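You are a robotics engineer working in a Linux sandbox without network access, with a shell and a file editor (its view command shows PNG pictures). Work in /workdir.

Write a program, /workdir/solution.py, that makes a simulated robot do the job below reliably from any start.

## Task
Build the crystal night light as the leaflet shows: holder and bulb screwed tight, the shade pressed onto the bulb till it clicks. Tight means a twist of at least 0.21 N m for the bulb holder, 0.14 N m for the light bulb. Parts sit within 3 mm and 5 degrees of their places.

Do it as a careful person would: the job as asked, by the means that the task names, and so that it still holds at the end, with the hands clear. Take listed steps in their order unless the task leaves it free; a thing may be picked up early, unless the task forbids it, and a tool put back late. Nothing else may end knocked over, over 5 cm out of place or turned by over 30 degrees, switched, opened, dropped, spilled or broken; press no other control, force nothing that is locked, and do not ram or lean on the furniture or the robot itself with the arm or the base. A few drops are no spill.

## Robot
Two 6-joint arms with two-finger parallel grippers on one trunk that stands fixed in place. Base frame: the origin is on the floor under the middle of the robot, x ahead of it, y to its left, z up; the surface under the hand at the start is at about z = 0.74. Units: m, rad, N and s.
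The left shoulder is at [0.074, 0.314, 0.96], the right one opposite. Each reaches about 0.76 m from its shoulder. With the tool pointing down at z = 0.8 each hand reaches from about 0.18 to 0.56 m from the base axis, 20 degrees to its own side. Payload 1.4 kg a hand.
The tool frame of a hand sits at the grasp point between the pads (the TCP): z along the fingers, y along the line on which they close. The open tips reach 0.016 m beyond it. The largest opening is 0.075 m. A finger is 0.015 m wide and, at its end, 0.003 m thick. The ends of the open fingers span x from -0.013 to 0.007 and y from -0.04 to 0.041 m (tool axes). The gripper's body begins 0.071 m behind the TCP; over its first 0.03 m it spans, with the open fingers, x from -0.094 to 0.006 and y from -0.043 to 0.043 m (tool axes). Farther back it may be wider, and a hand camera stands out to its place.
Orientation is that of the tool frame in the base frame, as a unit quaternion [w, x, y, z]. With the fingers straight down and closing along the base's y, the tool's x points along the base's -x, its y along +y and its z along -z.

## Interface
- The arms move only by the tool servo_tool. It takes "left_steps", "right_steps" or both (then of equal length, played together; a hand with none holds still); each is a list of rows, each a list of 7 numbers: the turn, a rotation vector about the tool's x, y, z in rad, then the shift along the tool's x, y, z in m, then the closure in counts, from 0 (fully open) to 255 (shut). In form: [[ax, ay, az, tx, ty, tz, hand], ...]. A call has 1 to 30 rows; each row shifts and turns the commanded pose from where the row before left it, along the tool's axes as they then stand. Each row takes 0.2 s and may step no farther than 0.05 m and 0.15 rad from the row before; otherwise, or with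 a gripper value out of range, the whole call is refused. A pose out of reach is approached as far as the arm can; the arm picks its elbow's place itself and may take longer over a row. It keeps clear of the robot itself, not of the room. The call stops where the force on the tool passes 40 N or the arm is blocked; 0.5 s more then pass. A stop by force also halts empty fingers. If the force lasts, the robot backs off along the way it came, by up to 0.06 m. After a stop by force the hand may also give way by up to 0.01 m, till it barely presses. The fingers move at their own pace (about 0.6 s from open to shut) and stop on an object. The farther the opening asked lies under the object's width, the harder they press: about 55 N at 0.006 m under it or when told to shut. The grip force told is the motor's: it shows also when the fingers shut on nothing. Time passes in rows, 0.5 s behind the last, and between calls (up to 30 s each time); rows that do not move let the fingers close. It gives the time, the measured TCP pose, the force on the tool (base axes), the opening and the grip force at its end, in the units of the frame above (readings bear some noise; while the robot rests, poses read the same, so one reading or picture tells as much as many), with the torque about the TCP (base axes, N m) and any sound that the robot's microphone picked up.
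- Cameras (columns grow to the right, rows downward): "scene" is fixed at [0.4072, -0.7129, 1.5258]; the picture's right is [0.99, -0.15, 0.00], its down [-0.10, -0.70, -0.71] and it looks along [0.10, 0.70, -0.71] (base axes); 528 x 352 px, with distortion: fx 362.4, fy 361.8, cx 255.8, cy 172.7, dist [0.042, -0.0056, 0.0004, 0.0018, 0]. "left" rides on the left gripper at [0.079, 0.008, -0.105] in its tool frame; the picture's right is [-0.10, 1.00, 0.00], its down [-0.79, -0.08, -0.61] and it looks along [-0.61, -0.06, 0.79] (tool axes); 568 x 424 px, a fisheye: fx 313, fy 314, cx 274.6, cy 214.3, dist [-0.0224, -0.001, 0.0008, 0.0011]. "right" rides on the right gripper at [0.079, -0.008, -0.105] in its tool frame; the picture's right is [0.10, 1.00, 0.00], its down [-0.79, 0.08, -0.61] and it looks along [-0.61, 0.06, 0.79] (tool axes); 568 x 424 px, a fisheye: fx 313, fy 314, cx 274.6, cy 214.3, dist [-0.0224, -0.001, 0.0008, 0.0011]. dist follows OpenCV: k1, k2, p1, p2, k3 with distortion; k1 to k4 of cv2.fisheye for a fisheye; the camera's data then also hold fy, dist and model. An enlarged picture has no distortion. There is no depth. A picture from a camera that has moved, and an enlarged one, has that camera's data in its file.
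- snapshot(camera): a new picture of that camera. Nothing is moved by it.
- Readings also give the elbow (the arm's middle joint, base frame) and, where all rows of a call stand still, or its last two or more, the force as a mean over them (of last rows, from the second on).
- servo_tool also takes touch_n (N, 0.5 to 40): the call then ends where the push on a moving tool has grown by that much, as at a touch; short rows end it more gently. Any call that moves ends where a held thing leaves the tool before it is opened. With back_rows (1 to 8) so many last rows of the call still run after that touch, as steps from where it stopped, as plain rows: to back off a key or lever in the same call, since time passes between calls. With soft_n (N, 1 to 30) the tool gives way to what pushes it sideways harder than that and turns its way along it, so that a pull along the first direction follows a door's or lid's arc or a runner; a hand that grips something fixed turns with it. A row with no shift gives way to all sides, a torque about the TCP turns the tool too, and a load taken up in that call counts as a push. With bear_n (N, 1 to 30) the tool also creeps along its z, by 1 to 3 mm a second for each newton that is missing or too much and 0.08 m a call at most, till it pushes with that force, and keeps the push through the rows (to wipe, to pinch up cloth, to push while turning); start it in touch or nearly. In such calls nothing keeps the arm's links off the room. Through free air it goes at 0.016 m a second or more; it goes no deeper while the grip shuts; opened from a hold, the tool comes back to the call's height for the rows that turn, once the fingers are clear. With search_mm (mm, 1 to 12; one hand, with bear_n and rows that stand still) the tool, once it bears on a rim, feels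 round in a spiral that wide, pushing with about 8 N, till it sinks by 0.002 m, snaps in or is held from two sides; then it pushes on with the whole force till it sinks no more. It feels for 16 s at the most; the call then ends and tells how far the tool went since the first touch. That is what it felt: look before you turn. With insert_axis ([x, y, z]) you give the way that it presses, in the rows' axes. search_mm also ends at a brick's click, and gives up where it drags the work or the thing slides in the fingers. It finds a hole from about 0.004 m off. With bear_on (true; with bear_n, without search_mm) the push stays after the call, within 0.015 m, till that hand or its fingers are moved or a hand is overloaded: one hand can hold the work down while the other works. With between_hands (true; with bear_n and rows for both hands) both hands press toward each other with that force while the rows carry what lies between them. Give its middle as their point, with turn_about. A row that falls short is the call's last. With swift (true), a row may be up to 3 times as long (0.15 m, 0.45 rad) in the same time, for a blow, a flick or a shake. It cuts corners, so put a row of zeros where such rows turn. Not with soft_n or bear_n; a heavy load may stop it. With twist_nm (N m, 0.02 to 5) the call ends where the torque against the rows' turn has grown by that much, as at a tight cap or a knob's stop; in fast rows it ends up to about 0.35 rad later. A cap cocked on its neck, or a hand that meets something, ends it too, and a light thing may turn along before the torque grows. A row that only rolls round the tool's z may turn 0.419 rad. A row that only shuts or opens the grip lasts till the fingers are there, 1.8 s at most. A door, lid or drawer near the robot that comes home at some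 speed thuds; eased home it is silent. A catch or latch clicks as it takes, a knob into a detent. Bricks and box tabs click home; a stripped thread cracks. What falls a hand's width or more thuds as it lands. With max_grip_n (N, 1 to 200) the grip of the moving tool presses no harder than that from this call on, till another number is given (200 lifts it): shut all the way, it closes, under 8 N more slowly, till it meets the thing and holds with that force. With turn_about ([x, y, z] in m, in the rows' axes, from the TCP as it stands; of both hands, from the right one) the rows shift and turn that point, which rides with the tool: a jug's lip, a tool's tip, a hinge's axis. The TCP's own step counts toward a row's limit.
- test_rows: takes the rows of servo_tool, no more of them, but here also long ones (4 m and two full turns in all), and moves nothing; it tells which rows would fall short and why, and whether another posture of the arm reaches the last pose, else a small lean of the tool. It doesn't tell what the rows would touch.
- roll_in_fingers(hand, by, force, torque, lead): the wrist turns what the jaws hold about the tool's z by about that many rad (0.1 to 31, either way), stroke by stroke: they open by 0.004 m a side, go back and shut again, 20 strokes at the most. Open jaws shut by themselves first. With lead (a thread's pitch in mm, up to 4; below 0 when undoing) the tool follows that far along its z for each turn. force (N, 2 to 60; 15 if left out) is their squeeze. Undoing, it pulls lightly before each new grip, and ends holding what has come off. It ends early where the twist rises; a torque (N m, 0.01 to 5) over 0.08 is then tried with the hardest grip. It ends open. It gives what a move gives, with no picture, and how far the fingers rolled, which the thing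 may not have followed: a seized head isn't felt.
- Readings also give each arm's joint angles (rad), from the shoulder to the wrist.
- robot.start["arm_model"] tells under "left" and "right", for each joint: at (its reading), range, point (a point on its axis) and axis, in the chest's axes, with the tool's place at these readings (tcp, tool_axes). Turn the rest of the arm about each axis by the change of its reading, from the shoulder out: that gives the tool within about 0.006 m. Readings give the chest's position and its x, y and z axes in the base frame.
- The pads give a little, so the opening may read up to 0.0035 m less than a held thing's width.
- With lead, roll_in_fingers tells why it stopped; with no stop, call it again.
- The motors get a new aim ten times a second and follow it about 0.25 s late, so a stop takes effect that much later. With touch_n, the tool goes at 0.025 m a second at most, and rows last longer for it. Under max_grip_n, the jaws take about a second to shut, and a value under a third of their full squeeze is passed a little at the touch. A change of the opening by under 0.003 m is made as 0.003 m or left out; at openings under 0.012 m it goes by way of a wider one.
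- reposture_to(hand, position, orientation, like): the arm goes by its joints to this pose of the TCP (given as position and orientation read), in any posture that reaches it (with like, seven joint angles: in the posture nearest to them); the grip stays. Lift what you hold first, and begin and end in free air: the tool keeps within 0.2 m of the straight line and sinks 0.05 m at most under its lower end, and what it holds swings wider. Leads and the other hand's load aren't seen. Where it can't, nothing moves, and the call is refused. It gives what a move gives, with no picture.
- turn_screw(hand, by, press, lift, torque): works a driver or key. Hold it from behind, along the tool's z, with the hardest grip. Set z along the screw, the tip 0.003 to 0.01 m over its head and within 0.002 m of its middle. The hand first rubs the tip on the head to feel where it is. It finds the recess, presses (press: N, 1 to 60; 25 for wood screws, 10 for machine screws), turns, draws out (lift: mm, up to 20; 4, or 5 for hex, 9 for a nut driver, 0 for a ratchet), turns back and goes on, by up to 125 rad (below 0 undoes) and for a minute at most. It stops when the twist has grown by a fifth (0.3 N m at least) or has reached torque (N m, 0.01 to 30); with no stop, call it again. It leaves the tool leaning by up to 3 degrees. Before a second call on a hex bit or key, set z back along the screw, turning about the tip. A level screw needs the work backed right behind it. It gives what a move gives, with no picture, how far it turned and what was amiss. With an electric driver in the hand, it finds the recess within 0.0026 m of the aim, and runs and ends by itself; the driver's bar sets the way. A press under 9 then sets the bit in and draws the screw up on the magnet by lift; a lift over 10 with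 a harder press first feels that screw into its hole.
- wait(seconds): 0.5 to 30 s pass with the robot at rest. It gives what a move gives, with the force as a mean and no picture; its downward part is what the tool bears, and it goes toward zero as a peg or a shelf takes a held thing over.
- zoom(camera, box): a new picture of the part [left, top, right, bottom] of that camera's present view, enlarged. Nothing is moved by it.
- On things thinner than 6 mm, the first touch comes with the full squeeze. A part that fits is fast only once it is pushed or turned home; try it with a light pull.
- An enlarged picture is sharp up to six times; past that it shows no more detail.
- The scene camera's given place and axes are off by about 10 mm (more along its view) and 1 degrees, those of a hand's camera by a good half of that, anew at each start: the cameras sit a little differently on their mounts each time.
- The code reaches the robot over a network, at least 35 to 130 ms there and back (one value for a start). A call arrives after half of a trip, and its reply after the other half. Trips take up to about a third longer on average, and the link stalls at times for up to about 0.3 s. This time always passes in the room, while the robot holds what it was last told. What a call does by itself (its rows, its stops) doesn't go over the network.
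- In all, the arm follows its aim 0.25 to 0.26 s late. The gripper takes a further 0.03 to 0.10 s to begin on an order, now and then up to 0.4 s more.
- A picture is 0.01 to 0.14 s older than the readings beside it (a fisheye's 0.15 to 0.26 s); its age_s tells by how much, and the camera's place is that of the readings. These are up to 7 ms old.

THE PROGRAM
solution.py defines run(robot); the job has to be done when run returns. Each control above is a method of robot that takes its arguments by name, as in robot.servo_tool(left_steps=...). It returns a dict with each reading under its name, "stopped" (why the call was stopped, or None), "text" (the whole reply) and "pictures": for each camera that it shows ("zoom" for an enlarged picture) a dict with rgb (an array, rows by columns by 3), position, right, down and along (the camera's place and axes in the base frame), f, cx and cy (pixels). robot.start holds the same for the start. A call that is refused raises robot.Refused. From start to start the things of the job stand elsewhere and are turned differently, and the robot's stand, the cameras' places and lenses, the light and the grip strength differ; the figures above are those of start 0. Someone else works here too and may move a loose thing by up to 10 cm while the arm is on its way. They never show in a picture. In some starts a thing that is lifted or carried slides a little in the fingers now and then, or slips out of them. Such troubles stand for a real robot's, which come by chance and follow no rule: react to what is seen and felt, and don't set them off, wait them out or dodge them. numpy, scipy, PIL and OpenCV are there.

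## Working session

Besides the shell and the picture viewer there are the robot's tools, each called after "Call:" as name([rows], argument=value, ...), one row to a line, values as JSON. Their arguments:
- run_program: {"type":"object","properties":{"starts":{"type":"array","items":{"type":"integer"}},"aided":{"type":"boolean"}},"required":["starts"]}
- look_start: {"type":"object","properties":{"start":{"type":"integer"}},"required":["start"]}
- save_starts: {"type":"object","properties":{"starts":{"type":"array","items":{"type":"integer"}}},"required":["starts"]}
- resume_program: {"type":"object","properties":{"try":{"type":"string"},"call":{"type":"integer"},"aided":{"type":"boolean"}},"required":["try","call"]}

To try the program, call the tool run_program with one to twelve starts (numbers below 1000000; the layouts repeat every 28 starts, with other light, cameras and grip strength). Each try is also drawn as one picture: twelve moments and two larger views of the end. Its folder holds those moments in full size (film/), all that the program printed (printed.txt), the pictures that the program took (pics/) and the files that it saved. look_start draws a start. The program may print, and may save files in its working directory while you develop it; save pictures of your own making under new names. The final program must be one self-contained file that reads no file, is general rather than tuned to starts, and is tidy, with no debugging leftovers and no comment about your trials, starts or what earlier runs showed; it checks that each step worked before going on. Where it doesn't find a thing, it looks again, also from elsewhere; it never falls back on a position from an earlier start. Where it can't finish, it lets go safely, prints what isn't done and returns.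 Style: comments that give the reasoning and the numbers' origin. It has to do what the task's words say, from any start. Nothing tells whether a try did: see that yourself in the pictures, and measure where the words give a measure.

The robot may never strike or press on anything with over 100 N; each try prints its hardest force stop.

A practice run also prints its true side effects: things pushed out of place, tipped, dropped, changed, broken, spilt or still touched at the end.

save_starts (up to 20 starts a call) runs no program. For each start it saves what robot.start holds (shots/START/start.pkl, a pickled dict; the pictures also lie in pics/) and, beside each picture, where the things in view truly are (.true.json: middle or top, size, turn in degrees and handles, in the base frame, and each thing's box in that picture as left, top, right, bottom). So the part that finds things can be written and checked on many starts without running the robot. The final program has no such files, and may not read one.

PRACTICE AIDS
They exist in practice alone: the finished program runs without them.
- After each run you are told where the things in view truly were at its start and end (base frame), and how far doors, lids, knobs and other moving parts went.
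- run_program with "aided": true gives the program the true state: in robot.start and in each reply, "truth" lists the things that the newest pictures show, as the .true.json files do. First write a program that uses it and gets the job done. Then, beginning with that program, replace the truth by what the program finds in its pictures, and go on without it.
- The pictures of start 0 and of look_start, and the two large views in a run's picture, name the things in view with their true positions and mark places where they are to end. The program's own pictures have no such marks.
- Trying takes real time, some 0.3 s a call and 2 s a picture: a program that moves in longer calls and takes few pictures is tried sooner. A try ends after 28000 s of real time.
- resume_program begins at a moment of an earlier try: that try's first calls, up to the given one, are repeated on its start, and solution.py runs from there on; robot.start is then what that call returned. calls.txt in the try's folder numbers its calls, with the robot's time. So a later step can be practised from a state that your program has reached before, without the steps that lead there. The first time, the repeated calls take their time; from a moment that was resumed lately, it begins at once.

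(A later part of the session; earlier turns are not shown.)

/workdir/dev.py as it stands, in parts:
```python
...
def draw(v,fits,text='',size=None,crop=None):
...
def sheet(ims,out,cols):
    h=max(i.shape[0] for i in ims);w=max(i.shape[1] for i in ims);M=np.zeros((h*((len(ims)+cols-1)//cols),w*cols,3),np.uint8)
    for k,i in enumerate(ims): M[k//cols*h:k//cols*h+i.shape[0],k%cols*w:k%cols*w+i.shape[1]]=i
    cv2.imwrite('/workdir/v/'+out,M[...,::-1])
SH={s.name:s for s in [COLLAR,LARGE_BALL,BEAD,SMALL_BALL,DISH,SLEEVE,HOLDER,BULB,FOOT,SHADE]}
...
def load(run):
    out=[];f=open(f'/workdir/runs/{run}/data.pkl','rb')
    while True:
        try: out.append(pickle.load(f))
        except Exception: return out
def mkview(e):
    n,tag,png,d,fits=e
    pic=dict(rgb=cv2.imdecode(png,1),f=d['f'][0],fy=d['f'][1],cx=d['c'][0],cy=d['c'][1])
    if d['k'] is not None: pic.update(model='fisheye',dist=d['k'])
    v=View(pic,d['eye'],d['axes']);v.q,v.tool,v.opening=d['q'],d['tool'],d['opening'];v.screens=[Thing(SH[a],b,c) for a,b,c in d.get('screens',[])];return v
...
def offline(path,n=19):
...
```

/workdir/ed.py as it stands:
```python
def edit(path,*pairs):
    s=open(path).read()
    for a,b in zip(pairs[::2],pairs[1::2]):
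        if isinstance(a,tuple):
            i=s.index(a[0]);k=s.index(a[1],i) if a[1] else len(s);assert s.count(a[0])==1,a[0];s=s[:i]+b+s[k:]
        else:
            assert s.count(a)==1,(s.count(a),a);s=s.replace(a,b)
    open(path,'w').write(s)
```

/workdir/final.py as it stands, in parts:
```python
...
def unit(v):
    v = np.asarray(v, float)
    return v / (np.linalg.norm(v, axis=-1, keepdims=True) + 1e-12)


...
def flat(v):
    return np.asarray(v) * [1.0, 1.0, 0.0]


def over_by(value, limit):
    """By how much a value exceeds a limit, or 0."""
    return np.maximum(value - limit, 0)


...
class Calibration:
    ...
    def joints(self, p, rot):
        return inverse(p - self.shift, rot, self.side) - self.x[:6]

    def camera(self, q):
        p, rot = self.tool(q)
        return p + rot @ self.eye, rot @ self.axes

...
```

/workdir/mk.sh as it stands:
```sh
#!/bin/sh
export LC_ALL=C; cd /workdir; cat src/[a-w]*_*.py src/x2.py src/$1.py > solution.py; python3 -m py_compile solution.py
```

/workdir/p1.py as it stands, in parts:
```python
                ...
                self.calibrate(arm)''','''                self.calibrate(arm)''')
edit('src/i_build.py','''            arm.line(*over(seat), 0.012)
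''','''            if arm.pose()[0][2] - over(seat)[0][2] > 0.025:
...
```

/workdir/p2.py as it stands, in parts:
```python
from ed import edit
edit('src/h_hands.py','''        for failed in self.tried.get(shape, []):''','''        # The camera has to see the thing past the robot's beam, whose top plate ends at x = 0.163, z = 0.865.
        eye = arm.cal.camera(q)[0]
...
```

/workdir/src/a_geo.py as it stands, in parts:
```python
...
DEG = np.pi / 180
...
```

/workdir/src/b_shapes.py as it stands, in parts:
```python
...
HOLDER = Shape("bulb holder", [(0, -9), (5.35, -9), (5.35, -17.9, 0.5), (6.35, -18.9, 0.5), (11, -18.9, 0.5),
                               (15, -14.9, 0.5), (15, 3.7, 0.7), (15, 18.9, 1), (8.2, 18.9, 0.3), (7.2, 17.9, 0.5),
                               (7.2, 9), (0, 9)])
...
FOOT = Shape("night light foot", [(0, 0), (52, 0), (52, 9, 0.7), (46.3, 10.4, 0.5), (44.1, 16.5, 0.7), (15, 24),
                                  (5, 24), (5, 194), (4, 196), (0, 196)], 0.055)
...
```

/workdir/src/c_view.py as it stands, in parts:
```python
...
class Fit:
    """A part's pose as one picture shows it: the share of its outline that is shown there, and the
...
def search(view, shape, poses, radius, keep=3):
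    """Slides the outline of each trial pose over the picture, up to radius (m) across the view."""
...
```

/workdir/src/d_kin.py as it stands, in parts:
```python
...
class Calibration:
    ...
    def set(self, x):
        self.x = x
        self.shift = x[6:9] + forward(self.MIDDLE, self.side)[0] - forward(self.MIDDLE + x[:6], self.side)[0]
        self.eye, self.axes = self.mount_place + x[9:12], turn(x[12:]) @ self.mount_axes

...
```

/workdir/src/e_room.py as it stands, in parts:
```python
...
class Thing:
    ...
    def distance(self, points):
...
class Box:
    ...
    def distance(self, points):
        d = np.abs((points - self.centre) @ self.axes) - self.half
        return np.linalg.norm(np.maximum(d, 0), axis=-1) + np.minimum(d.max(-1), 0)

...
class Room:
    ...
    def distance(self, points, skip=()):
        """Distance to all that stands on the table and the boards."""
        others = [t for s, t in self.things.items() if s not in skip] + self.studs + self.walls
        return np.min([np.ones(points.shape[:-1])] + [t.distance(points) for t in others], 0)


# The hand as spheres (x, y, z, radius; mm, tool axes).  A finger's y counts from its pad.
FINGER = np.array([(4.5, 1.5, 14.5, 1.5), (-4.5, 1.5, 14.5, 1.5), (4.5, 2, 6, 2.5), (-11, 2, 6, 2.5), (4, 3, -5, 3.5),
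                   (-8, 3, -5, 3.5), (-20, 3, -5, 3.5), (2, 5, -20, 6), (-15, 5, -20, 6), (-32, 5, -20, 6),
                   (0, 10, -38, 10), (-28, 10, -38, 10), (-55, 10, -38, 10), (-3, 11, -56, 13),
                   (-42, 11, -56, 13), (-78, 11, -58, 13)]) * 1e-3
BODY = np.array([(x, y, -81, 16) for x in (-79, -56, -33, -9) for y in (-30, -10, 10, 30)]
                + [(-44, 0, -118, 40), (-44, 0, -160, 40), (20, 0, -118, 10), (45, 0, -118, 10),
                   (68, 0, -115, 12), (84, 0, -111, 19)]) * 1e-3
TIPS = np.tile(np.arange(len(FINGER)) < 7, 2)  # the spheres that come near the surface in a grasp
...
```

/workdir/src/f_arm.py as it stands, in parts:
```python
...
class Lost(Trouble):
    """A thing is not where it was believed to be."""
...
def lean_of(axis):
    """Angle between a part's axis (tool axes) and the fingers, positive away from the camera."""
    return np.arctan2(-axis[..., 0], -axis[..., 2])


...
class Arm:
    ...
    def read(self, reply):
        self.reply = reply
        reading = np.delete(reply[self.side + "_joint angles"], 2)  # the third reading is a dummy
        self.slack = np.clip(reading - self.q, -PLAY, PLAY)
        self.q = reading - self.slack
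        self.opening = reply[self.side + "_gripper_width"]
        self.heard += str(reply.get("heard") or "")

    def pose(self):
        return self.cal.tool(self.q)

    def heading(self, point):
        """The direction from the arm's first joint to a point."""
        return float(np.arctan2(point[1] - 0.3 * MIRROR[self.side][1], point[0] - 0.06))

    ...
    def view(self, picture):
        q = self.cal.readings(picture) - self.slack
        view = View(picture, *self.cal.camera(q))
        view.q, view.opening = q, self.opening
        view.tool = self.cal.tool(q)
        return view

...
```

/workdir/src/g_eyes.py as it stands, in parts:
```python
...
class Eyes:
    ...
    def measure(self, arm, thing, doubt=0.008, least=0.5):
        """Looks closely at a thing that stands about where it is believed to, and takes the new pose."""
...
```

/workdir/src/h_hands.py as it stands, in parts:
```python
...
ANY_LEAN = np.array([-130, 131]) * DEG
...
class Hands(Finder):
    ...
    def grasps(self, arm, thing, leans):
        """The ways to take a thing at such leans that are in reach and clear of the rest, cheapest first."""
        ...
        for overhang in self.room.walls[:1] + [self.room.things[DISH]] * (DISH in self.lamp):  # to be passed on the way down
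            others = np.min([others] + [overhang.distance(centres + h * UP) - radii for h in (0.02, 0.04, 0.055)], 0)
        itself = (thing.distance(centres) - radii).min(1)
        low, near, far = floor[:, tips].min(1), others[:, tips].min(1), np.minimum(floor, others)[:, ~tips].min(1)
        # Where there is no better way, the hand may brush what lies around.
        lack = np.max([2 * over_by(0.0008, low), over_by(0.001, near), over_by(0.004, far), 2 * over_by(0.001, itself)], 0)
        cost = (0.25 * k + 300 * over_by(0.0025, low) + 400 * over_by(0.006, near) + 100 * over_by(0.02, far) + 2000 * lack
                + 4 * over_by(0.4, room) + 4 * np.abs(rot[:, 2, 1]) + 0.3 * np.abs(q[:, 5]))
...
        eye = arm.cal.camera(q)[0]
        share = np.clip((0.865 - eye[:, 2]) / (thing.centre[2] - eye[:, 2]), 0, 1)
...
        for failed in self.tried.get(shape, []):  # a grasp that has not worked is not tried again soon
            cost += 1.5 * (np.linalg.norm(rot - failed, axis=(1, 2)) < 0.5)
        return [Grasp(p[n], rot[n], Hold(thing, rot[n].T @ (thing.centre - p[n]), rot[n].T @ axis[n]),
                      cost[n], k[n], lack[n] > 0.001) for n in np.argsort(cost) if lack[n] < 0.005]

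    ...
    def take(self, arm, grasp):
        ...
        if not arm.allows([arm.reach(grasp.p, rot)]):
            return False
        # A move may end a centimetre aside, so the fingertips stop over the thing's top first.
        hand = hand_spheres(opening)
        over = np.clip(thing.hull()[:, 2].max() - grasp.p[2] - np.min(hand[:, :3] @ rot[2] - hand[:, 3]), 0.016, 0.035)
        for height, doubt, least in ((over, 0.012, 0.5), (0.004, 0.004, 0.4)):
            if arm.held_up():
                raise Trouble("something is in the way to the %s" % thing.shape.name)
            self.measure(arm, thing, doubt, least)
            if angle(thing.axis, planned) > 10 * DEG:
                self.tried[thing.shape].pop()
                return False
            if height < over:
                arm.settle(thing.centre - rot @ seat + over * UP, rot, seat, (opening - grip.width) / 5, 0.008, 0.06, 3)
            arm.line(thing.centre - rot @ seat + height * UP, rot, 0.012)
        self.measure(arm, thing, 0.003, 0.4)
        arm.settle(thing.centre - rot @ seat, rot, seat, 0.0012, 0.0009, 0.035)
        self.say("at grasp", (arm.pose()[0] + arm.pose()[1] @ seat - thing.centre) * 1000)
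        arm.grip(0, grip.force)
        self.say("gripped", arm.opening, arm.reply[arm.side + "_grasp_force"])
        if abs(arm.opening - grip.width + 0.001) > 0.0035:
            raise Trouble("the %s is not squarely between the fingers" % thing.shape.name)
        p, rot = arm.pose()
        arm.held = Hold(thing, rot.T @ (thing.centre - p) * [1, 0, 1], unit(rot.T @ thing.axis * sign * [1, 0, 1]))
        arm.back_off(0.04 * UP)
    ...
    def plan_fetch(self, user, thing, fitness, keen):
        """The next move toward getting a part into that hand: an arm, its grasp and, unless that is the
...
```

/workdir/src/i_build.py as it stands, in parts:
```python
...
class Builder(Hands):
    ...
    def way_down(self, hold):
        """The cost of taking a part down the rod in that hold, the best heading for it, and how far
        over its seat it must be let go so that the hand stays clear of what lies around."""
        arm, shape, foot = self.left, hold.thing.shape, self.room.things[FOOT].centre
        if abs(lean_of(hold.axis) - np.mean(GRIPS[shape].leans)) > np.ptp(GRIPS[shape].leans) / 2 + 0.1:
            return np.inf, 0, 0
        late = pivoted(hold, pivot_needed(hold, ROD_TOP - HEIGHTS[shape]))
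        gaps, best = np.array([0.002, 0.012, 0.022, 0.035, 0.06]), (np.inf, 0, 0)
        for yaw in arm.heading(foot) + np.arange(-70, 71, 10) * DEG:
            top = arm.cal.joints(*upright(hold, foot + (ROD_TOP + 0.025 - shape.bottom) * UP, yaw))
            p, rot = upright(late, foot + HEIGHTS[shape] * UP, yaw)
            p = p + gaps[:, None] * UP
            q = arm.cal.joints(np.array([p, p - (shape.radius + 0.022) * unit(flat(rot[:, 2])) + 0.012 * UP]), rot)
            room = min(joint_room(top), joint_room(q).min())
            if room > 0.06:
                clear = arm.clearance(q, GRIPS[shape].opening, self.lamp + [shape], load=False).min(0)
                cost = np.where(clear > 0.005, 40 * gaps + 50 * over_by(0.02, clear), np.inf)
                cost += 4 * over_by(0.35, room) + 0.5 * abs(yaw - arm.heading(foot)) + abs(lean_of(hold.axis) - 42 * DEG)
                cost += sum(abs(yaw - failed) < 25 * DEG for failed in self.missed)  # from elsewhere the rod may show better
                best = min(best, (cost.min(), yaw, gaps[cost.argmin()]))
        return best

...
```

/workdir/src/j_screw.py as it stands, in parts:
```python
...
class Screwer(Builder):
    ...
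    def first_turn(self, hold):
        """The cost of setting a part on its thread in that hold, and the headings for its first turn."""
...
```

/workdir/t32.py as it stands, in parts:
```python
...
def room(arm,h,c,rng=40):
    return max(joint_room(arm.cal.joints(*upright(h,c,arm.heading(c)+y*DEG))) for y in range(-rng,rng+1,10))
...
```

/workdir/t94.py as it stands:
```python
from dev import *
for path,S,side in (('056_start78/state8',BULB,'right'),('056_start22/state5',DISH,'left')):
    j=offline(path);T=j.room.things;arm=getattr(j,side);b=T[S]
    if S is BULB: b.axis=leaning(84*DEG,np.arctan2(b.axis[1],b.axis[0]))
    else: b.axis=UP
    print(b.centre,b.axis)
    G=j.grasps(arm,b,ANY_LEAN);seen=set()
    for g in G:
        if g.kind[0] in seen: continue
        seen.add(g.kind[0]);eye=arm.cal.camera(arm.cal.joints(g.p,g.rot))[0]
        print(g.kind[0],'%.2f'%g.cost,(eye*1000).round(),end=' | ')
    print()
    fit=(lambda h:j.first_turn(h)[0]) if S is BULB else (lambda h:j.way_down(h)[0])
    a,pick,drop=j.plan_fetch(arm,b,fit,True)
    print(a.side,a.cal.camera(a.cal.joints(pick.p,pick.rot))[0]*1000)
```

```bash
cd /workdir && cat > t95.py <<'EOF'
from dev import *
import sys
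D=load(sys.argv[1]);ims=[];want=list(map(int,sys.argv[2:]))
for e in D:
    if e[0] in want:
        v=mkview(e);fits=[Fit(SH[f[0]],f[1],f[2]) for f in e[4] if f[0] in SH] if e[4] and isinstance(e[4][0],tuple) else []
        ims.append(draw(v,fits,'#%d %s eye %s'%(e[0],e[1],(v.eye*1000).round()),330))
sheet(ims,'a.png',5)
EOF
python3 t95.py 057_start402 154 155 161 162 168 169; sed -n 52,146p src/g_eyes.py
```

```text
    def close_up(self, arm, shape, centre, doubt):
        """An enlarged picture of a part, which knows the things that may hide some of it."""
        view = arm.zoom(centre, 1.1 * shape.size + doubt)
        own = {ROD: [FOOT], SHAFT: [FOOT], CANDLE: [FOOT, SLEEVE, HOLDER, BULB]}.get(shape, [shape])
        sight = np.linspace(view.eye, centre, 30)
        view.screens = [t for s, t in self.placed().items() if s not in own and t.distance(sight).min() < shape.size]
        return view

    def match(self, view, shape, centre, axes, doubt, lean=0.15):
        """The best fit of a part that lies within doubt (m) of centre with one of those axes."""
        d = centre - view.eye
        steps = int(doubt / norm(d) / 0.05 + 0.5)
        poses = [(centre + d * 0.05 * k, a) for k in sorted(range(-steps, steps + 1), key=abs) for a in axes]
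        # A coarse start may slip onto a neighbouring line, so the believed pose is tried as it is, too.
        starts = [(f, 0.0012) for f in search(view, shape, poses, doubt)] + [(Fit(shape, centre, axes[0]), 0.0005)]
        return max((refine(view, f, max(doubt / 2, 0.002), lean, first) for f, first in starts), key=lambda f: f.support)

    def measure(self, arm, thing, doubt=0.008, least=0.5):
        """Looks closely at a thing that stands about where it is believed to, and takes the new pose."""
        shape = thing.shape
        view = self.close_up(arm, shape, thing.centre, doubt)
        tilt_known = shape in self.lamp or shape in BALLS  # a ball's axis doesn't show from the side
        fit = self.match(view, shape, thing.centre, [thing.axis], doubt, 0.03 if tilt_known else 0.15)
        if fit.score < 0.65 and not tilt_known:  # it may lie otherwise than it seemed
            axes = [swing(UP, thing.axis) @ a for a in tilted(range(6, 31, 6), 6)]
            fit = max(fit, self.match(view, shape, thing.centre, axes, max(doubt, 0.01)), key=lambda f: f.support)
        self.show(view, [fit], "measure", (fit.centre - thing.centre) * 1000, angle(fit.axis, thing.axis) / DEG)
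        if fit.score < least or fit.shown < 0.35:
            raise Lost(FOOT if shape in self.lamp else shape)
        thing.centre = fit.centre
        if shape in self.lamp:
            self.shift_lamp(fit.centre)
        elif not tilt_known:
            thing.axis = fit.axis
        return fit

    def find_rod(self, arm, tip, doubt):
        """The place of the rod's tip."""
        view = self.close_up(arm, ROD, tip - 0.014 * UP, doubt)
        fit = self.match(view, ROD, tip, [UP], doubt, 0.02)
        height = self.rod_tip[2]
        for _ in range(2):
            # The shaft fits at any height, so the rod's end alone has to tell that.  Each millimetre
            # from the height that it last had costs a hundredth of the score.
            starts = [np.r_[fit.centre[:2], height + dz] for dz in np.linspace(-0.0075, 0.0075, 11)]
            fit = max((refine(view, Fit(ROD_END, start, UP), 0.003, 0.02, 0.0006) for start in starts),
                      key=lambda f: f.score - 10 * abs(f.centre[2] - height))
            # A highlight may pass for its edge and make it seem farther off, but the thread's pitch tells better.
            ratio, clearness = thread_scale(view, fit.centre)
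            if clearness < 0.25:  # the thread shows with 0.3 to 0.8, and other shading with up to 0.2
                ratio = 1.0
            there, sight = view.eye + ratio * (fit.centre - view.eye), unit(flat(fit.centre - view.eye))
            starts = [fit.centre] + [there + aside * cross(UP, sight) for aside in (-0.0005, 0, 0.0005)]
            fit = max((refine(view, Fit(ROD, start, UP), 0.001, 0.02, 0.0004) for start in starts),
                      key=lambda f: f.score - 40 * clearness * abs((f.centre - there) @ sight))
            self.say("  thread", (fit.centre - there) @ sight * 1000, clearness)
            if abs(ratio - 1) < 0.03:
                break
        self.show(view, [fit], "rod", (fit.centre - tip) * 1000, fit.axis[:2] / DEG)
        if fit.score < 0.55:
            raise Lost(FOOT)
        self.shift_lamp(fit.centre)
        return fit.centre

    def check_hold(self, arm, doubt=0.005):
        """Measures how the part sits in the fingers; gives how far it has shifted there."""
        hold, (p, rot) = arm.held, arm.pose()
        shape = hold.thing.shape
        view = arm.zoom(p + rot @ hold.centre, 1.1 * shape.reach + doubt)
        p, rot = view.tool

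        def look(swings, wide):
            """It can slide between the pads and swing about the line through them, by those degrees."""
            place = GRIPS[shape].place
            axes = [rot @ pivoted(hold, a * DEG).axis for a in swings]
            pinched = p + rot @ (hold.centre + place * hold.axis)
            return [self.match(view, shape, pinched - place * a, [a], wide, 0.04) for a in axes]

        # Mostly it sits as before, so another pose has to have a fifth more support.
        fit = look([0], doubt)[0]
        for least, swings, wide in ((0.9, (-8, -4, 4, 8), doubt), (0.62, range(-40, 41, 5), 0.012)):
            if fit.score < least:
                other = max(look(swings, wide), key=lambda f: f.support)
                fit = other if other.support > fit.support + 0.2 * abs(fit.support) else fit
        centre, axis = rot.T @ (fit.centre - p), rot.T @ fit.axis
        self.show(view, [fit], "hold", (centre - hold.centre) * 1000, angle(axis, hold.axis) / DEG, centre * 1000, lean_of(axis) / DEG, axis[1] / DEG)
        if fit.score < 0.4:
            raise Trouble("the %s is not seen in the fingers" % shape.name)
        shift, hold.centre = norm(centre - hold.centre), centre
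        if shape not in BALLS or angle(axis, hold.axis) > 6 * DEG:  # a ball's axis shows only roughly
            hold.axis = axis
        return shift
```

View /workdir/v/a.png

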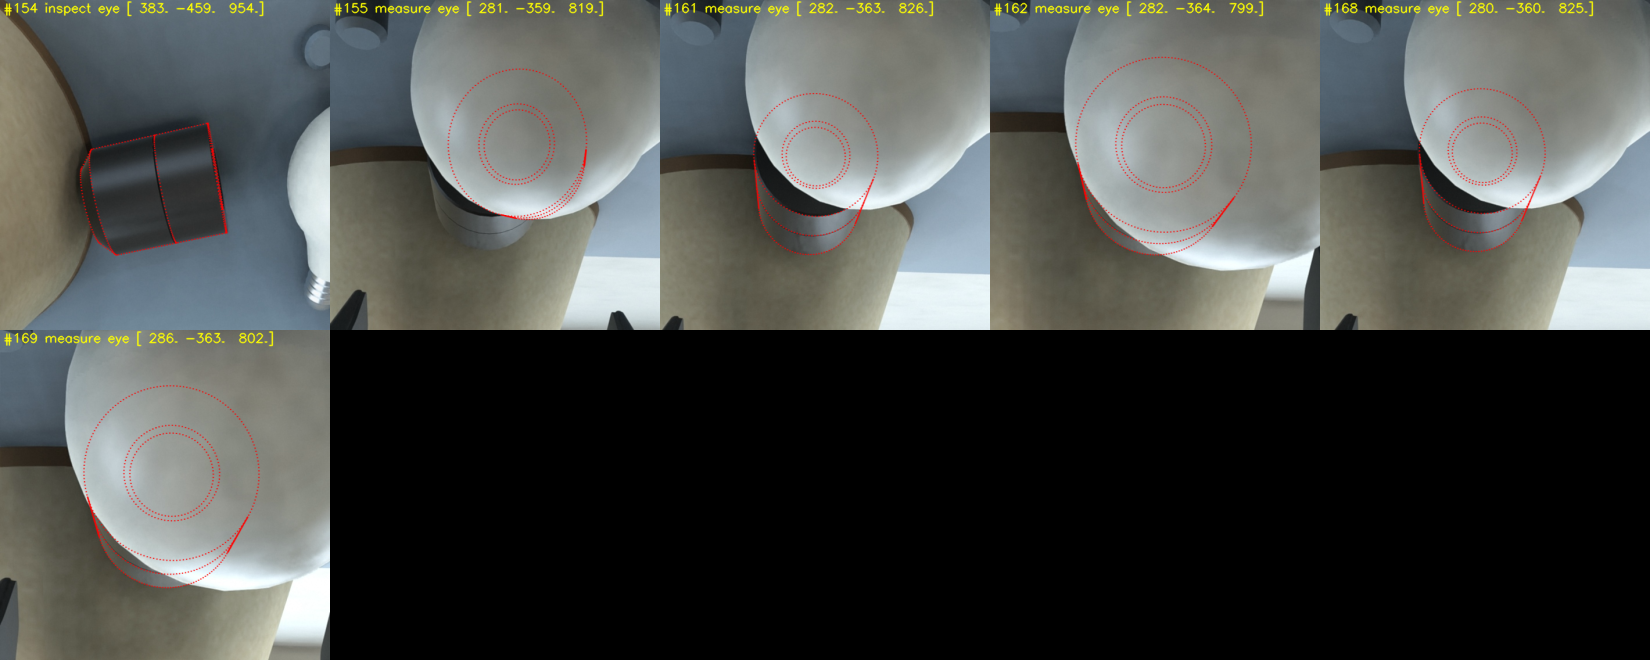

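```bash
cd /workdir && grep -n "screens" src/[a-l]*_*.py; grep -n "def hidden" -A32 src/c_view.py; grep -n "shown" src/c_view.py; sed -n 180,186p src/ga_map.py
```

```text
src/c_view.py:18:        self.screens = []  # other things, which may stand in the way
src/c_view.py:70:        for other in self.screens:
src/g_eyes.py:58:        view.screens = [t for s, t in self.placed().items() if s not in own and t.distance(sight).min() < shape.size]
src/ga_map.py:169:            view.screens = [Thing(s, centre + HEIGHTS[s] * UP, UP) for s in self.lamp[1:]]
src/ga_map.py:234:            view.screens = []
src/ga_map.py:247:                view.screens = [t for t in others if norm(flat(t.centre - place)) < 0.2]
119:    """A part's pose as one picture shows it: the share of its outline that is shown there, and the
123:    def __init__(self, shape, centre, axis, score=0.0, info=None, shown=1.0, length=0.0):
125:        self.score, self.info, self.shown, self.support = score, info, shown, (score - 1 / 3) * length
165:        shown = w[ok].sum() / max(w.sum(), 1)
167:            return Fit(shape, centre, axis, 0.0, None, shown)
192:    return Fit(shape, centre, axis, float(w @ sure / w.sum()), lift.T @ info @ lift, shown, w.sum() * spacing)
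        return fit

    def in_the_open(self, point, eye, things):
        """Whether a point is neither in nor behind one of those things, the leaflet with its drawings or a wall."""
        sight = np.linspace(point, eye, 80)
        return all(t.distance(sight).min() > 0 for t in things + self.room.walls)
```

```bash
cd /workdir && sed -n 45,82p src/c_view.py; sed -n 158,170p src/c_view.py
```

```text
        return self.f[0] / (norm(d) if self.k is not None else max(d @ self.axes[:, 2], 0.02))

    def usable(self, pixels):
        u = np.round(pixels).astype(int)
        inside = np.all((u > 2) & (u < self.size - 3), -1)
        u = np.clip(u, 0, self.size - 1)
        return inside & self.free[u[..., 1], u[..., 0]]

    def covered(self, points):
        """Whether the camera's own hand is in the way of those points."""
        if self.tool is None:
            return np.zeros(points.shape[:-1], bool)
        x, eye = (points - self.tool[0]) @ self.tool[1], (self.eye - self.tool[0]) @ self.tool[1]
        way = x - eye
        # The fingers' sides toward the camera: 3 mm thick at the end, 8 mm at 15 mm behind the TCP.
        t = (0.007 - eye[0]) / np.minimum(way[..., 0], -1e-9)
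        at = eye + t[..., None] * way
        out = np.abs(at[..., 1]) - self.opening / 2
        thick = np.interp(at[..., 2], [-0.05, -0.015, 0.016], [0.025, 0.0095, 0.0045])
        hidden = (t < 1) & (at[..., 2] < 0.017) & (out < thick)
        hidden &= (out > -0.0005) | (at[..., 2] < -0.058)
        # Their pads, whose far edges slope back at 45 degrees.
        t = (np.sign(way[..., 1]) * (self.opening / 2 + 0.001) - eye[1]) / (way[..., 1] + 1e-12)
        at = eye + t[..., None] * way
        hidden |= (t > 0) & (t < 1) & (at[..., 2] < 0.017) & (at[..., 0] < 0.008) & (at[..., 0] > at[..., 2] - 0.026)
        for other in self.screens:
            hidden |= other.shape.hides(points.reshape(-1, 3), self.eye, other.centre, other.axis).reshape(hidden.shape)
        return hidden

    def channels(self, blur):
        """Brightness and two colour differences."""
        if blur not in self.cache:
            r, g, b = cv2.split(cv2.GaussianBlur(self.rgb, (0, 0), blur))
            self.cache[blur] = cv2.merge([(r + g + b) / 3, 1.2 * (r - b), 1.2 * (g - (r + b) / 2)])
        return self.cache[blur]

    def directions(self, shrink, spread):
        """Edge directions as doubled-angle vectors, near unit length on any clear edge."""
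    scale = view.scale(centre)
    fine = max(0.8, scale * 1.2e-4)
    blur = 0.7 if fine < 1 else 1.0
    spacing = max(shape.reach / 40, 2.5 / scale)
    for width in np.r_[np.geomspace(max(first * scale, 1.5 * fine), fine, 7), fine]:
        points, tangents, w, u, n = view.lines(shape, centre, axis, spacing)
        ok = view.usable(u) & ~view.covered(points)
        shown = w[ok].sum() / max(w.sum(), 1)
        if ok.sum() < 12:
            return Fit(shape, centre, axis, 0.0, None, shown)
        points, tangents, w, u, n = points[ok], tangents[ok], w[ok], u[ok], n[ok]
        reach = int(2.5 * width) + 2
        g = view.edges(u, n, reach, blur)
```

```bash
cd /workdir && cat > p3.py <<'EOF'
from ed import edit
edit('src/h_hands.py','''        # The camera has to see the thing past the robot's beam, whose top plate ends at x = 0.165, z = 0.865.
        eye = arm.cal.camera(q)[0]
        share = np.clip((0.865 - eye[:, 2]) / (thing.centre[2] - eye[:, 2]), 0, 1)
        cost += 600 * over_by(0.165 + share * shape.reach, eye[:, 0] + share * (thing.centre[0] - eye[:, 0]))
''','''        hidden = self.room.hidden(thing, arm.cal.camera(q)[0])
        cost += 600 * hidden
''','''cost[n], k[n], lack[n] > 0.001) for n in np.argsort(cost) if lack[n] < 0.005]''',
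'''cost[n], k[n], lack[n] > 0.001 or hidden[n] > 0.003) for n in np.argsort(cost) if lack[n] < 0.005]''',
'''            self.measure(arm, thing, doubt, least)
''','''            self.measure(arm, thing, doubt, least, may_hide=height < over)
''','''        self.measure(arm, thing, 0.003, 0.4)
''','''        self.measure(arm, thing, 0.003, 0.4, may_hide=True)
''')
edit('src/g_eyes.py','''    def measure(self, arm, thing, doubt=0.008, least=0.5):
        """Looks closely at a thing that stands about where it is believed to, and takes the new pose."""
''','''    def measure(self, arm, thing, doubt=0.008, least=0.5, may_hide=False):
        """Looks closely at a thing that stands about where it is believed to, and takes the new pose.

        With may_hide, it has just been measured, and keeps that pose if its neighbours now hide most of it.
        """
''','''        if fit.score < least or fit.shown < 0.35:
            raise Lost(FOOT if shape in self.lamp else shape)
''','''        if may_hide and view.screens and fit.shown < 0.4:
            return
        if fit.score < least or fit.shown < 0.35:
            raise Lost(FOOT if shape in self.lamp else shape)
''','''            thing.axis = fit.axis
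        return fit

    def find_rod''','''            thing.axis = fit.axis

    def find_rod''')
edit('src/e_room.py','''        return np.min([np.ones(points.shape[:-1])] + [t.distance(points) for t in others], 0)
''','''        return np.min([np.ones(points.shape[:-1])] + [t.distance(points) for t in others], 0)

    def hidden(self, thing, eyes):
        """How far something stands into the line of sight from each of those places to a thing (m)."""
        sight = thing.centre - eyes
        # The top plate of the robot's beam ends at x = 0.165, z = 0.865.
        share = np.clip((0.865 - eyes[:, 2]) / sight[:, 2], 0, 1)
        beam = over_by(0.165 + share * thing.shape.reach, eyes[:, 0] + share * sight[:, 0])
        points = eyes + np.linspace(0.25, 0.9, 9)[:, None, None] * sight
        return np.maximum(beam, over_by(0.002, self.distance(points, [thing.shape])).max(0))
''')
EOF
PYTHONPATH=. python3 p3.py; grep -n "= self.measure\|return self.measure" src/[a-l]*_*.py; cat > t96.py <<'EOF'
from dev import *
j=offline('057_start402/state7');T=j.room.things;arm=j.right;b=T[HOLDER]
D=load('057_start402')
for e in D:
    if e[0]==160: b.centre,b.axis=e[4][0][1],e[4][0][2]
print(b.centre,b.axis)
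G=j.grasps(arm,b,ANY_LEAN);seen=set()
for g in G:
    if g.kind[0] in seen: continue
    seen.add(g.kind[0]);eye=arm.cal.camera(arm.cal.joints(g.p,g.rot))[0]
    print(g.kind[0],'%.2f'%g.cost,(eye*1000).round(),g.cramped,'%.1f'%(1000*j.room.hidden(b,eye[None])[0]),end=' | ')
print()
j.examine=lambda *a:None
a,pick,drop=j.plan_fetch(arm,b,lambda h:j.first_turn(h)[0],True)
print(a.side,a.cal.camera(a.cal.joints(pick.p,pick.rot))[0]*1000)
EOF
python3 t96.py; python3 t94.py | grep -A1 ===; time python3 t41.py 1 13 2>&1 | tail -4
```

```text
[ 0.43 -0.4   0.77] [-0.95  0.3  -0.01]
-60 2.36 [ 293. -365.  834.] False 0.0 | -65 2.97 [ 304. -354.  846.] False 0.0 | -55 3.17 [ 285. -373.  822.] False 0.2 | -50 5.36 [ 281. -370.  809.] True 4.9 | -70 5.94 [ 312. -354.  858.] True 0.0 | -45 7.55 [ 280. -366.  794.] True 9.4 | -40 9.58 [ 281. -361.  779.] True 13.1 | -75 13.95 [ 320. -355.  868.] True 0.0 | 
=== grasp small lampshade right shift 0.5126380829149852 (70, np.int64(1)) 70.0674427910724
right [ 350.55 -450.63  797.  ]
=== grasp light bulb right shift 2.113159036415457 (-105, np.int64(2)) 21.304170704062418
right [ 163.25 -282.26  887.39]
--
=== grasp drip dish left shift 0.6343846898876434 (-10, np.int64(2)) 9.999999999990342
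left [165.78 302.11 888.05]
--- 1
   end 10 t 498 calls 271 cpu 11
--- 13
   end 10 t 487 calls 262 cpu 9
real	0m21.661s
user	0m21.601s
sys	0m0.101s
```

```bash
cd /workdir && for s in 81:"bulb holder has not" 401:"sleeve has not" 106:"ball has not" 401:"not squarely"; do n=${s%%:*}; p=${s#*:}; echo "== $n $p"; grep -B11 "$p" runs/057_start$n/log.txt | cut -c1-165; done
```

```text
== 81 bulb holder has not
463 #134 holder 0.80/1.00 measure [-0.7  0.5  0.2] 0.07462
466 at grasp [-0.   0.9  0.1]
470 gripped 0.0297 17.5
471 #135 holder 0.83/0.97 hold [-0.3 -0.1 -0.5] 0.3805 [ 0.6 -0.1  3.9] 81.05 0.2734
471 set_on 81.05 74.84 4.842
478 #136 holder 0.90/0.97 hold [ 0.1 -0.  -0.2] 0.06247 [ 0.7 -0.1  3.7] 81.02 0.2182
478 #137 sleeve 0.91/1.00 measure [ 1.9 -0.8 -0.2] 0.491
481 #138 holder 0.90/0.97 hold [0. 0. 0.] 0.01422 [ 0.7 -0.1  3.7] 81.03 0.2067
481 #139 sleeve 0.92/1.00 measure [-0.1 -0.5 -0.4] 0.5232
486   on [0.3 3.4 5.8]
486    TRUTH t foot [390 -28 838] t1 y61; holder [390 -27 954] t1 y-105;
488 TROUBLE the bulb holder has not gone onto its thread
493 set_on 81.03 74.55 4.55
494 #140 holder 0.90/0.97 hold [ 0.  0. -0.] 0.1116 [ 0.7 -0.1  3.7] 81.14 0.1869
494 #141 sleeve 0.91/1.00 measure [0.1 0.8 0.5] 0.3813
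498 #142 holder 0.90/0.97 hold [-0. -0.  0.] 0.01244 [ 0.7 -0.1  3.7] 81.15 0.1873
498 #143 sleeve 0.92/1.00 measure [-0.2 -0.2 -0.2] 0.579
504   on [2.1 2.7 6.8]
504    TRUTH t foot [390 -28 839] t1 y61; holder [391 -26 954] t1 y-106;
506 TROUBLE the bulb holder has not gone onto its thread
== 401 sleeve has not
455   thread 0.06782 0.8437
455   thread -0.1146 0.8441
455 #126 rod 0.77/1.00 rod [ 1.3  1.  -0.2] [0.7 0.8]
458   step 0.012 [ 0.  -0.5 11.9]
458 #127 sleeve 0.82/0.86 hold [ 0.1  0.  -0.1] 0.04462 [3.1 0.2 9.7] 69.19 0.3264
458   thread 0.5324 0.5715
458   thread 0.9889 0.6616
458 #128 rod 0.77/1.00 rod [ 2.7 -5.  -0.1] [0.8 0.5]
461   step 0.009 [-0.  -0.9  7.7]
464   down [ 3.2 -5.5  9.4]
464    TRUTH t foot [332 -93 838] t0 y-72; sleeve [ 337 -103  955] t1 y109;
466 TROUBLE the candle sleeve has not gone onto the rod
466 way 0.8164 -30 0.002
468 #129 sleeve 0.86/0.86 hold [-0.1 -0.1  0. ] 1.082 [3.  0.1 9.7] 70.27 0.4325
468   thread -0.9163 0.8409
468 #130 rod 0.81/1.00 rod [-2.5  5.6 -0.7] [0.4 1. ]
473   step 0.012 [-0.   0.1 11.4]
473 #131 sleeve 0.83/0.86 hold [-0.1  0.1  0. ] 0.1889 [3.  0.2 9.8] 70.14 0.2991
473   thread -0.5978 0.6744
473 #132 rod 0.72/1.00 rod [ 0.4 -3.3  0.4] [ 0.2 -1.5]
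479   step 0.009 [-0.3 -0.6  7. ]
483   down [ 1.7 -7.2  8.6]
483    TRUTH t foot [332 -93 838] t0 y-72; sleeve [ 333 -102  955] t2 y78;
486 TROUBLE the candle sleeve has not gone onto the rod
== 106 ball has not
201 way 0.1142 0 0.002
206 #71 l ball 0.82/1.00 hold [ 0.2 -0.  -0.1] 0.665 [-2.4  0.2  2.5] 40.53 -0.4525
206   thread -0.9703 0.568
206 #72 rod 0.85/1.00 rod [ 6.2 -1.1 -1.3] [-0.3  1. ]
212   step 0.012 [ 1.   0.3 12.2]
212 #73 l ball 0.81/1.00 hold [-0.  -0.   0.1] 0.7854 [-2.4  0.2  2.6] 40.7 -0.4291
212   thread 0.0009886 0.4071
212 #74 rod 0.87/1.00 rod [-1.5 -0.9  1.2] [-0.4  1.3]
223   step 0.009 [-5.2  4.8  0.3]
223   down [-5.2  4.8 11.3]
223    TRUTH t foot [383 -31 838] t0 y124; l ball [378 -26 957] t1 y29;
225 TROUBLE the large crystal ball has not gone onto the rod
== 401 not squarely
266 ##### STEP 4 call 224 cpu 52
276 #85 l ball 0.80/1.00 inspect [ 4.7 -1.3  4. ] 0.6397 1.977
276   margin 0.3586 0
276 === grasp small crystal ball left  0.6071 (40, np.int64(0)) 40
276    TRUTH l ball [270 201 764] t0 y-24;
276 opening 0.032
281 #86 l ball 0.82/1.00 measure [-0.1  2.9 -0.8] 0.9112
282 #87 l ball 0.88/1.00 measure [ 1.2 -0.1 -0.3] 0.3935
284 #88 l ball 0.90/1.00 measure [ 0.4  0.1 -0.6] 0.5044
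287 at grasp [-0.1  1.  -0.6]
293 gripped 0.0419 14.1
293 TROUBLE the small crystal ball is not squarely between the fingers
```

```bash
cd /workdir && python3 t95.py 057_start401 126 128 130 132 88 && grep -n "def thread_scale" -A32 src/[a-l]*_*.py | cut -d- -f3- | cut -c1-140
```

```text
src/c_view.py:195:def thread_scale(view, tip):
    """The rod's true distance over that of tip, going by the 1.5 mm pitch of its thread, and the
    share of the shading there that has such a period."""
    toward, phi = unit(flat(view.eye - tip)), np.linspace(-1, 1, 25)[:, None, None]
    z, ratios = np.linspace(-0.0118, -0.002, 85), np.linspace(0.8, 1.2, 161)
    points = tip + 0.0047 * (np.cos(phi) * toward + np.sin(phi) * cross(UP, toward)) + z[:, None] * UP
    light = cv2.remap(view.channels(1.0)[..., 0], view.project(points).astype(np.float32), None, cv2.INTER_LINEAR,
                      borderMode=cv2.BORDER_REPLICATE)
    slope, window = np.gradient(np.log(light + 10), axis=1), np.hanning(len(z))
    slope -= (slope @ window / window.sum())[:, None]
    power = np.abs(slope * window @ np.exp(2j * np.pi * np.outer(z, ratios) / 0.0015)) ** 2
    share = np.mean(2 * power / (slope ** 2 @ window * window.sum() + 1e-9)[:, None], 0)
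    return ratios[share.argmax()], share.max()


def bore_scores(view, fit, axes):
    """How well each of those axes suits a glass ball.  The glass bends all lines inside it, yet the
    bore's sides still run its way through the picture, 8 mm from the middle, and the ring at its
    nearer end shows true up to 54 degrees from the line of sight."""
    shape, toward = fit.shape, unit(view.eye - fit.centre)
    shrink = max(1, int(view.scale(fit.centre) * 0.00035))
    phi = np.arange(0, 180, 2) * DEG
    ways = (np.c_[np.cos(phi), np.sin(phi)] @ np.array(across(toward)))[:, None]
    normals = np.cross(toward, ways)
    grid = np.meshgrid(np.linspace(-0.6, 0.6, 9) * shape.radius, np.linspace(-0.009, 0.009, 19))
    along, aside = (a.reshape(-1, 1) for a in grid)
    band = view.agreement(fit.centre + along * ways + aside * normals, ways, shrink, 1.0)
    scores = band.max() * np.exp(-(axes @ normals[band.argmax(), 0] / (7 * DEG)) ** 2)

    facing = np.abs(axes @ toward) > np.cos(54 * DEG)
    ends = (axes * np.sign(axes @ toward)[:, None])[facing, None]
    e, phi = unit(np.cross(ends, ways[0])), np.arange(32)[:, None] * np.pi / 16
    out = np.cos(phi) * e + np.sin(phi) * np.cross(ends, e)
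```

View /workdir/v/a.png

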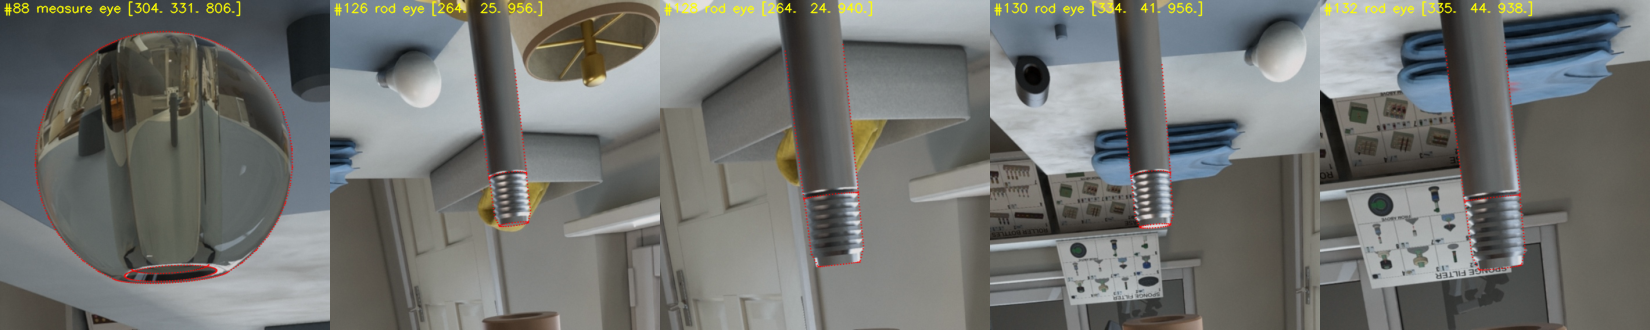

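```bash
cd /workdir && cat > t97.py <<'EOF'
from dev import *
import re
rows=[]
for d in sorted(glob.glob('runs/05[567]_start*')):
    try: L=open(d+'/log.txt').read().split('\n')
    except: continue
    D={e[0]:e for e in load(d[5:])}
    looks=[];cl=None;lean=None
    for i,l in enumerate(L):
        w=l.split()
        if len(w)>2 and w[1]=='way': looks=[]
        if len(w)>2 and w[1]=='thread': cl=float(w[3])
        m=re.search(r'#(\d+) (.*?) \S+ hold .*\] (\S+) \S+$',l)
        if m: lean=float(m[3]);name=m[2]
        m=re.search(r'#(\d+) rod (\S+)/\S+ rod',l)
        if m and int(m[1]) in D:
            e=D[int(m[1])];looks.append((e[3]['eye'],e[4][0][1],cl,float(m[2])))
        if len(w)>2 and w[1]=='down' and len(looks)==2:
            s=unit(flat(looks[1][1]-looks[1][0]));bad=any('has not gone' in x for x in L[i:i+4])
            rows.append((lean,(looks[1][0][2]-looks[1][1][2])*1000,(looks[1][1]-looks[0][1])@s*1000,looks[0][2],looks[1][2],bad,d[5:],name))
    del D
R=np.array([r[:6] for r in rows],float);print(len(R),R[:,5].sum())
for lo,hi in ((0,38),(38,45),(45,55),(55,65),(65,100)):
    k=(R[:,0]>=lo)&(R[:,0]<hi)
    if k.any(): print(lo,hi,k.sum(),'eye %.0f diff %.2f sd %.2f cl %.2f %.2f bad %d'%(R[k,1].mean(),R[k,2].mean(),R[k,2].std(),R[k,3].mean(),R[k,4].mean(),R[k,5].sum()))
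for r in rows:
    if r[5] or abs(r[2])>2.2: print(np.round(r[:6],2),r[6:])
EOF
python3 t97.py
```

```text
166 7.0
0 38 24 eye 72 diff 0.17 sd 0.82 cl 0.53 0.39 bad 0
38 45 122 eye 57 diff 0.09 sd 0.73 cl 0.57 0.45 bad 3
45 55 11 eye 33 diff -0.14 sd 0.68 cl 0.66 0.55 bad 0
55 65 3 eye 5 diff -0.04 sd 0.33 cl 0.73 0.66 bad 1
65 100 6 eye -11 diff 0.62 sd 3.37 cl 0.74 0.63 bad 3
[59.28  0.3   0.25  0.79  0.69  1.  ] ('055_start22', 's bead')
[ 73.77 -38.12  -4.4    0.84   0.59   0.  ] ('055_start22', 's bead')
[ 69.35 -23.32   1.25   0.77   0.71   1.  ] ('056_start22', 's bead')
[ 69.93 -28.65  -2.59   0.8    0.68   0.  ] ('056_start22', 's bead')
[40.61 51.22  0.24  0.65  0.43  1.  ] ('056_start51', 's bead')
[40.34 53.97  0.21  0.57  0.65  1.  ] ('056_start55', 'sleeve')
[40.7  60.36 -0.34  0.57  0.41  1.  ] ('057_start106', 'l ball')
[40.6  64.46  3.01  0.43  0.44  0.  ] ('057_start401', 'p dish')
[69.19 -2.83  5.63  0.84  0.66  1.  ] ('057_start401', 'sleeve')
[70.14 -5.42  3.32  0.84  0.67  1.  ] ('057_start401', 'sleeve')
[42.   55.84  2.23  0.58  0.55  0.  ] ('057_start405', 'sleeve')
```

```bash
cd /workdir && cat > p4.py <<'EOF'
from ed import edit
edit('src/i_build.py','''                cost += 4 * over_by(0.35, room) + 0.5 * abs(yaw - arm.heading(foot)) + abs(lean_of(hold.axis) - 42 * DEG)
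''','''                cost += 4 * over_by(0.35, room) + 0.5 * abs(yaw - arm.heading(foot)) + slant
''','''        gaps, best = np.array([0.002, 0.012, 0.022, 0.035, 0.06]), (np.inf, 0, 0)
''','''        gaps, best = np.array([0.002, 0.012, 0.022, 0.035, 0.06]), (np.inf, 0, 0)
        # Beyond a lean of 52 degrees the camera is about level with the rod's tip, and judges its distance poorly.
        slant = abs(lean_of(hold.axis) - 42 * DEG) + 12 * over_by(lean_of(hold.axis), 52 * DEG)
''')
EOF
PYTHONPATH=. python3 p4.py; cat t41.py | head -60; grep -h "=== grasp" runs/05[567]_start*/log.txt | grep -v "shift\|holder\|bulb\|shade" | sed 's/np.int64//' | awk '{for(i=1;i<=NF;i++) if($i ~ /^\(-?[0-9]+,$/){l=substr($i,2)+0; if(l>52) print $0}}'
```

```text
# dry run with ideal kinematics and stubbed vision: catches programming errors
import t40,dev,sys,traceback
from t40 import *
class Sim(FakeRobot):
    class Refused(Exception): pass
    def __init__(s,j,start): s.j=j;s.start=start;s.q={a.side:a.q.copy() for a in (j.left,j.right)};s.w={'left':.075,'right':.075};s.t=0;s.n=0;s.strokes=0;s.cl={'left':0,'right':0};s.c=dict(s.q)
    def servo_tool(s,left_steps=None,right_steps=None,**o):
        side='left' if left_steps else 'right';rows=left_steps or right_steps;p,R,_=forward(s.c[side],side);stopped=None;r={};s.n+=1
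        assert 1<=len(rows)<=30
        for row in rows:
            if norm(np.array(row[:3]))>.15 or norm(np.array(row[3:6]))>.05: raise s.Refused('row too long %s'%row)
            if row[6]==255 and s.cl[side]!=255 or (row[6]==255 and 'max_grip_n' in o and s.w[side]==0):
                p0=forward(s.q[side],side)[0];d,sh=min(((t.distance(p0+R[:,2]*.006),i,k) for i,(k,t) in enumerate(s.j.room.things.items())))[::2]
                s.w[side]=0 if d>.004 else .067 if s.j.steadying and side=='left' else .009 if sh is FOOT else GRIPS[sh].width-.001
            elif row[6]<255: s.w[side]=.075*(1-row[6]/255)
            s.cl[side]=row[6]
            if 'twist_nm' in o and o['twist_nm']>.25: stopped='torque';break
            p,R=p+R@row[3:6],R@turn(np.array(row[:3]));q=inverse(p,R,side,1.0)
            if joint_room(q)<0: r['out of reach']=1;print('OUT OF REACH',q);break
            s.c[side]=q;s.t+=.2;lag=friction_lag(q);s.q[side]=np.clip(s.q[side],q-lag,q+lag)
        if stopped or r: s.c=dict(s.q)
        s.t+=.6
        for k in s.q: r.update({k+'_joint angles':np.insert(s.q[k],2,0),k+'_gripper_width':s.w[k],k+'_grasp_force':0,k+'_contact_force':np.zeros(3),k+'_torque':np.zeros(3)})
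        if sys._getframe(2).f_code.co_name=='press': r['heard']='snap'
        return dict(r,stopped=stopped,time=s.t,text='')
    def test_rows(s,**o): return {'text':'every row is in reach'}
class V: pass
dev.thread_scale=lambda v,t:(1.,.5)
def zoom(a,c,r):
    u=a.aim(c);half=np.clip(r*a.lens.scale(c),48,200)
    if np.any(np.abs(u-a.lens.size/2)>a.lens.size/2+half/2): raise Trouble("out of the camera's view")
    v=V();v.tool=a.pose();v.eye=a.cal.camera(a.q)[0];return v
Arm.zoom=zoom
dev.bore_scores=lambda v,f,axes:np.abs(axes@f.axis)**20
for n in map(int,sys.argv[1:]):
    j=make(n);j.robot=j.left.robot=j.right.robot=R=Sim(j,j.robot.start)
    for a in (j.left,j.right): a.command=a.q.copy()
    def match(view,shape,centre,axes,doubt,lean=0,j=j):
        t=j.room.things.get(shape);f=sys._getframe(1).f_code.co_name
        if f=='measure' and shape in THREADS and shape in j.lamp: centre=np.r_[centre[:2],max(TABLE+HEIGHTS[shape],centre[2]-.002)]
        if f=='identify': return Fit(shape,centre,t.axis,.9)
        return Fit(shape,centre,axes[len(axes)//2 if len(axes)==9 else 0],.6 if f=='inspect' else .9)
    j.match=match;j.scan=lambda *a:None;j.map_table=lambda:None;j.checkpoint=lambda n:None
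    dev.refine=lambda v,f,*a:Fit(f.shape,f.centre,f.axis,.9)
    j.say=lambda *w: print('  ',int(R.t),*[x if not isinstance(x,float) else round(x,2) for x in w]) if str(w[0])[:3] in('TRO','SET','LOC','pre') else None
    t0=time.time();print('---',n)
    try: j.build()
    except Exception: print(traceback.format_exc()[-1500:])
    print('   end',len(j.lamp),'t',int(R.t),'calls',R.n,'cpu',int(time.time()-t0),flush=True)
238 === grasp brass bead left  1.554 (60, (1)) 17.91
133 === grasp bronze collar left  1.448 (55, (1)) 30.32
226 === grasp brass bead left  1.634 (70, (2)) 27.91
244 === grasp brass bead left  1.299 (60, (2)) 22.5
267 === grasp brass bead left  1.047 (55, (1)) 13.31
252 === grasp brass bead left  1.006 (55, (1)) 12.84
430 === grasp candle sleeve left  1.241 (70, (1)) 19.72
115 === grasp bronze collar left  1.463 (55, (1)) 30.11
```

```bash
cd /workdir && (python3 t41.py 0 1 2 3 4 5 6 7 8 9 > /tmp/a.txt 2>&1 &  python3 t41.py 10 11 12 13 14 15 16 17 18 19 > /tmp/b.txt 2>&1; wait); cat /tmp/a.txt /tmp/b.txt | paste -sd' ' | sed 's/--- /\n/g' | cut -c1-200
```

```text
0    end 10 t 491 calls 272 cpu 11 
1    end 10 t 527 calls 285 cpu 16 
2    end 10 t 500 calls 274 cpu 14 
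3    end 10 t 483 calls 258 cpu 8 
4    end 10 t 511 calls 274 cpu 14 
5    end 10 t 498 calls 276 cpu 10 
6    end 10 t 532 calls 294 cpu 14 
7    end 10 t 480 calls 262 cpu 10 
8    end 10 t 495 calls 262 cpu 9 
9    end 10 t 543 calls 297 cpu 14 
10    end 10 t 497 calls 269 cpu 10 
11    end 10 t 451 calls 248 cpu 10 
12    end 10 t 482 calls 260 cpu 9 
13    end 10 t 487 calls 262 cpu 10 
14    end 10 t 493 calls 271 cpu 10 
15    end 10 t 515 calls 275 cpu 12 
16    end 10 t 465 calls 255 cpu 10 
17    end 10 t 501 calls 274 cpu 10 
18    end 10 t 463 calls 245 cpu 9 
19    end 10 t 472 calls 257 cpu 10
```

```bash
cd /workdir && cp -r src old/src_ctx16b && ./mk.sh e0
```

```text
(no output)
```

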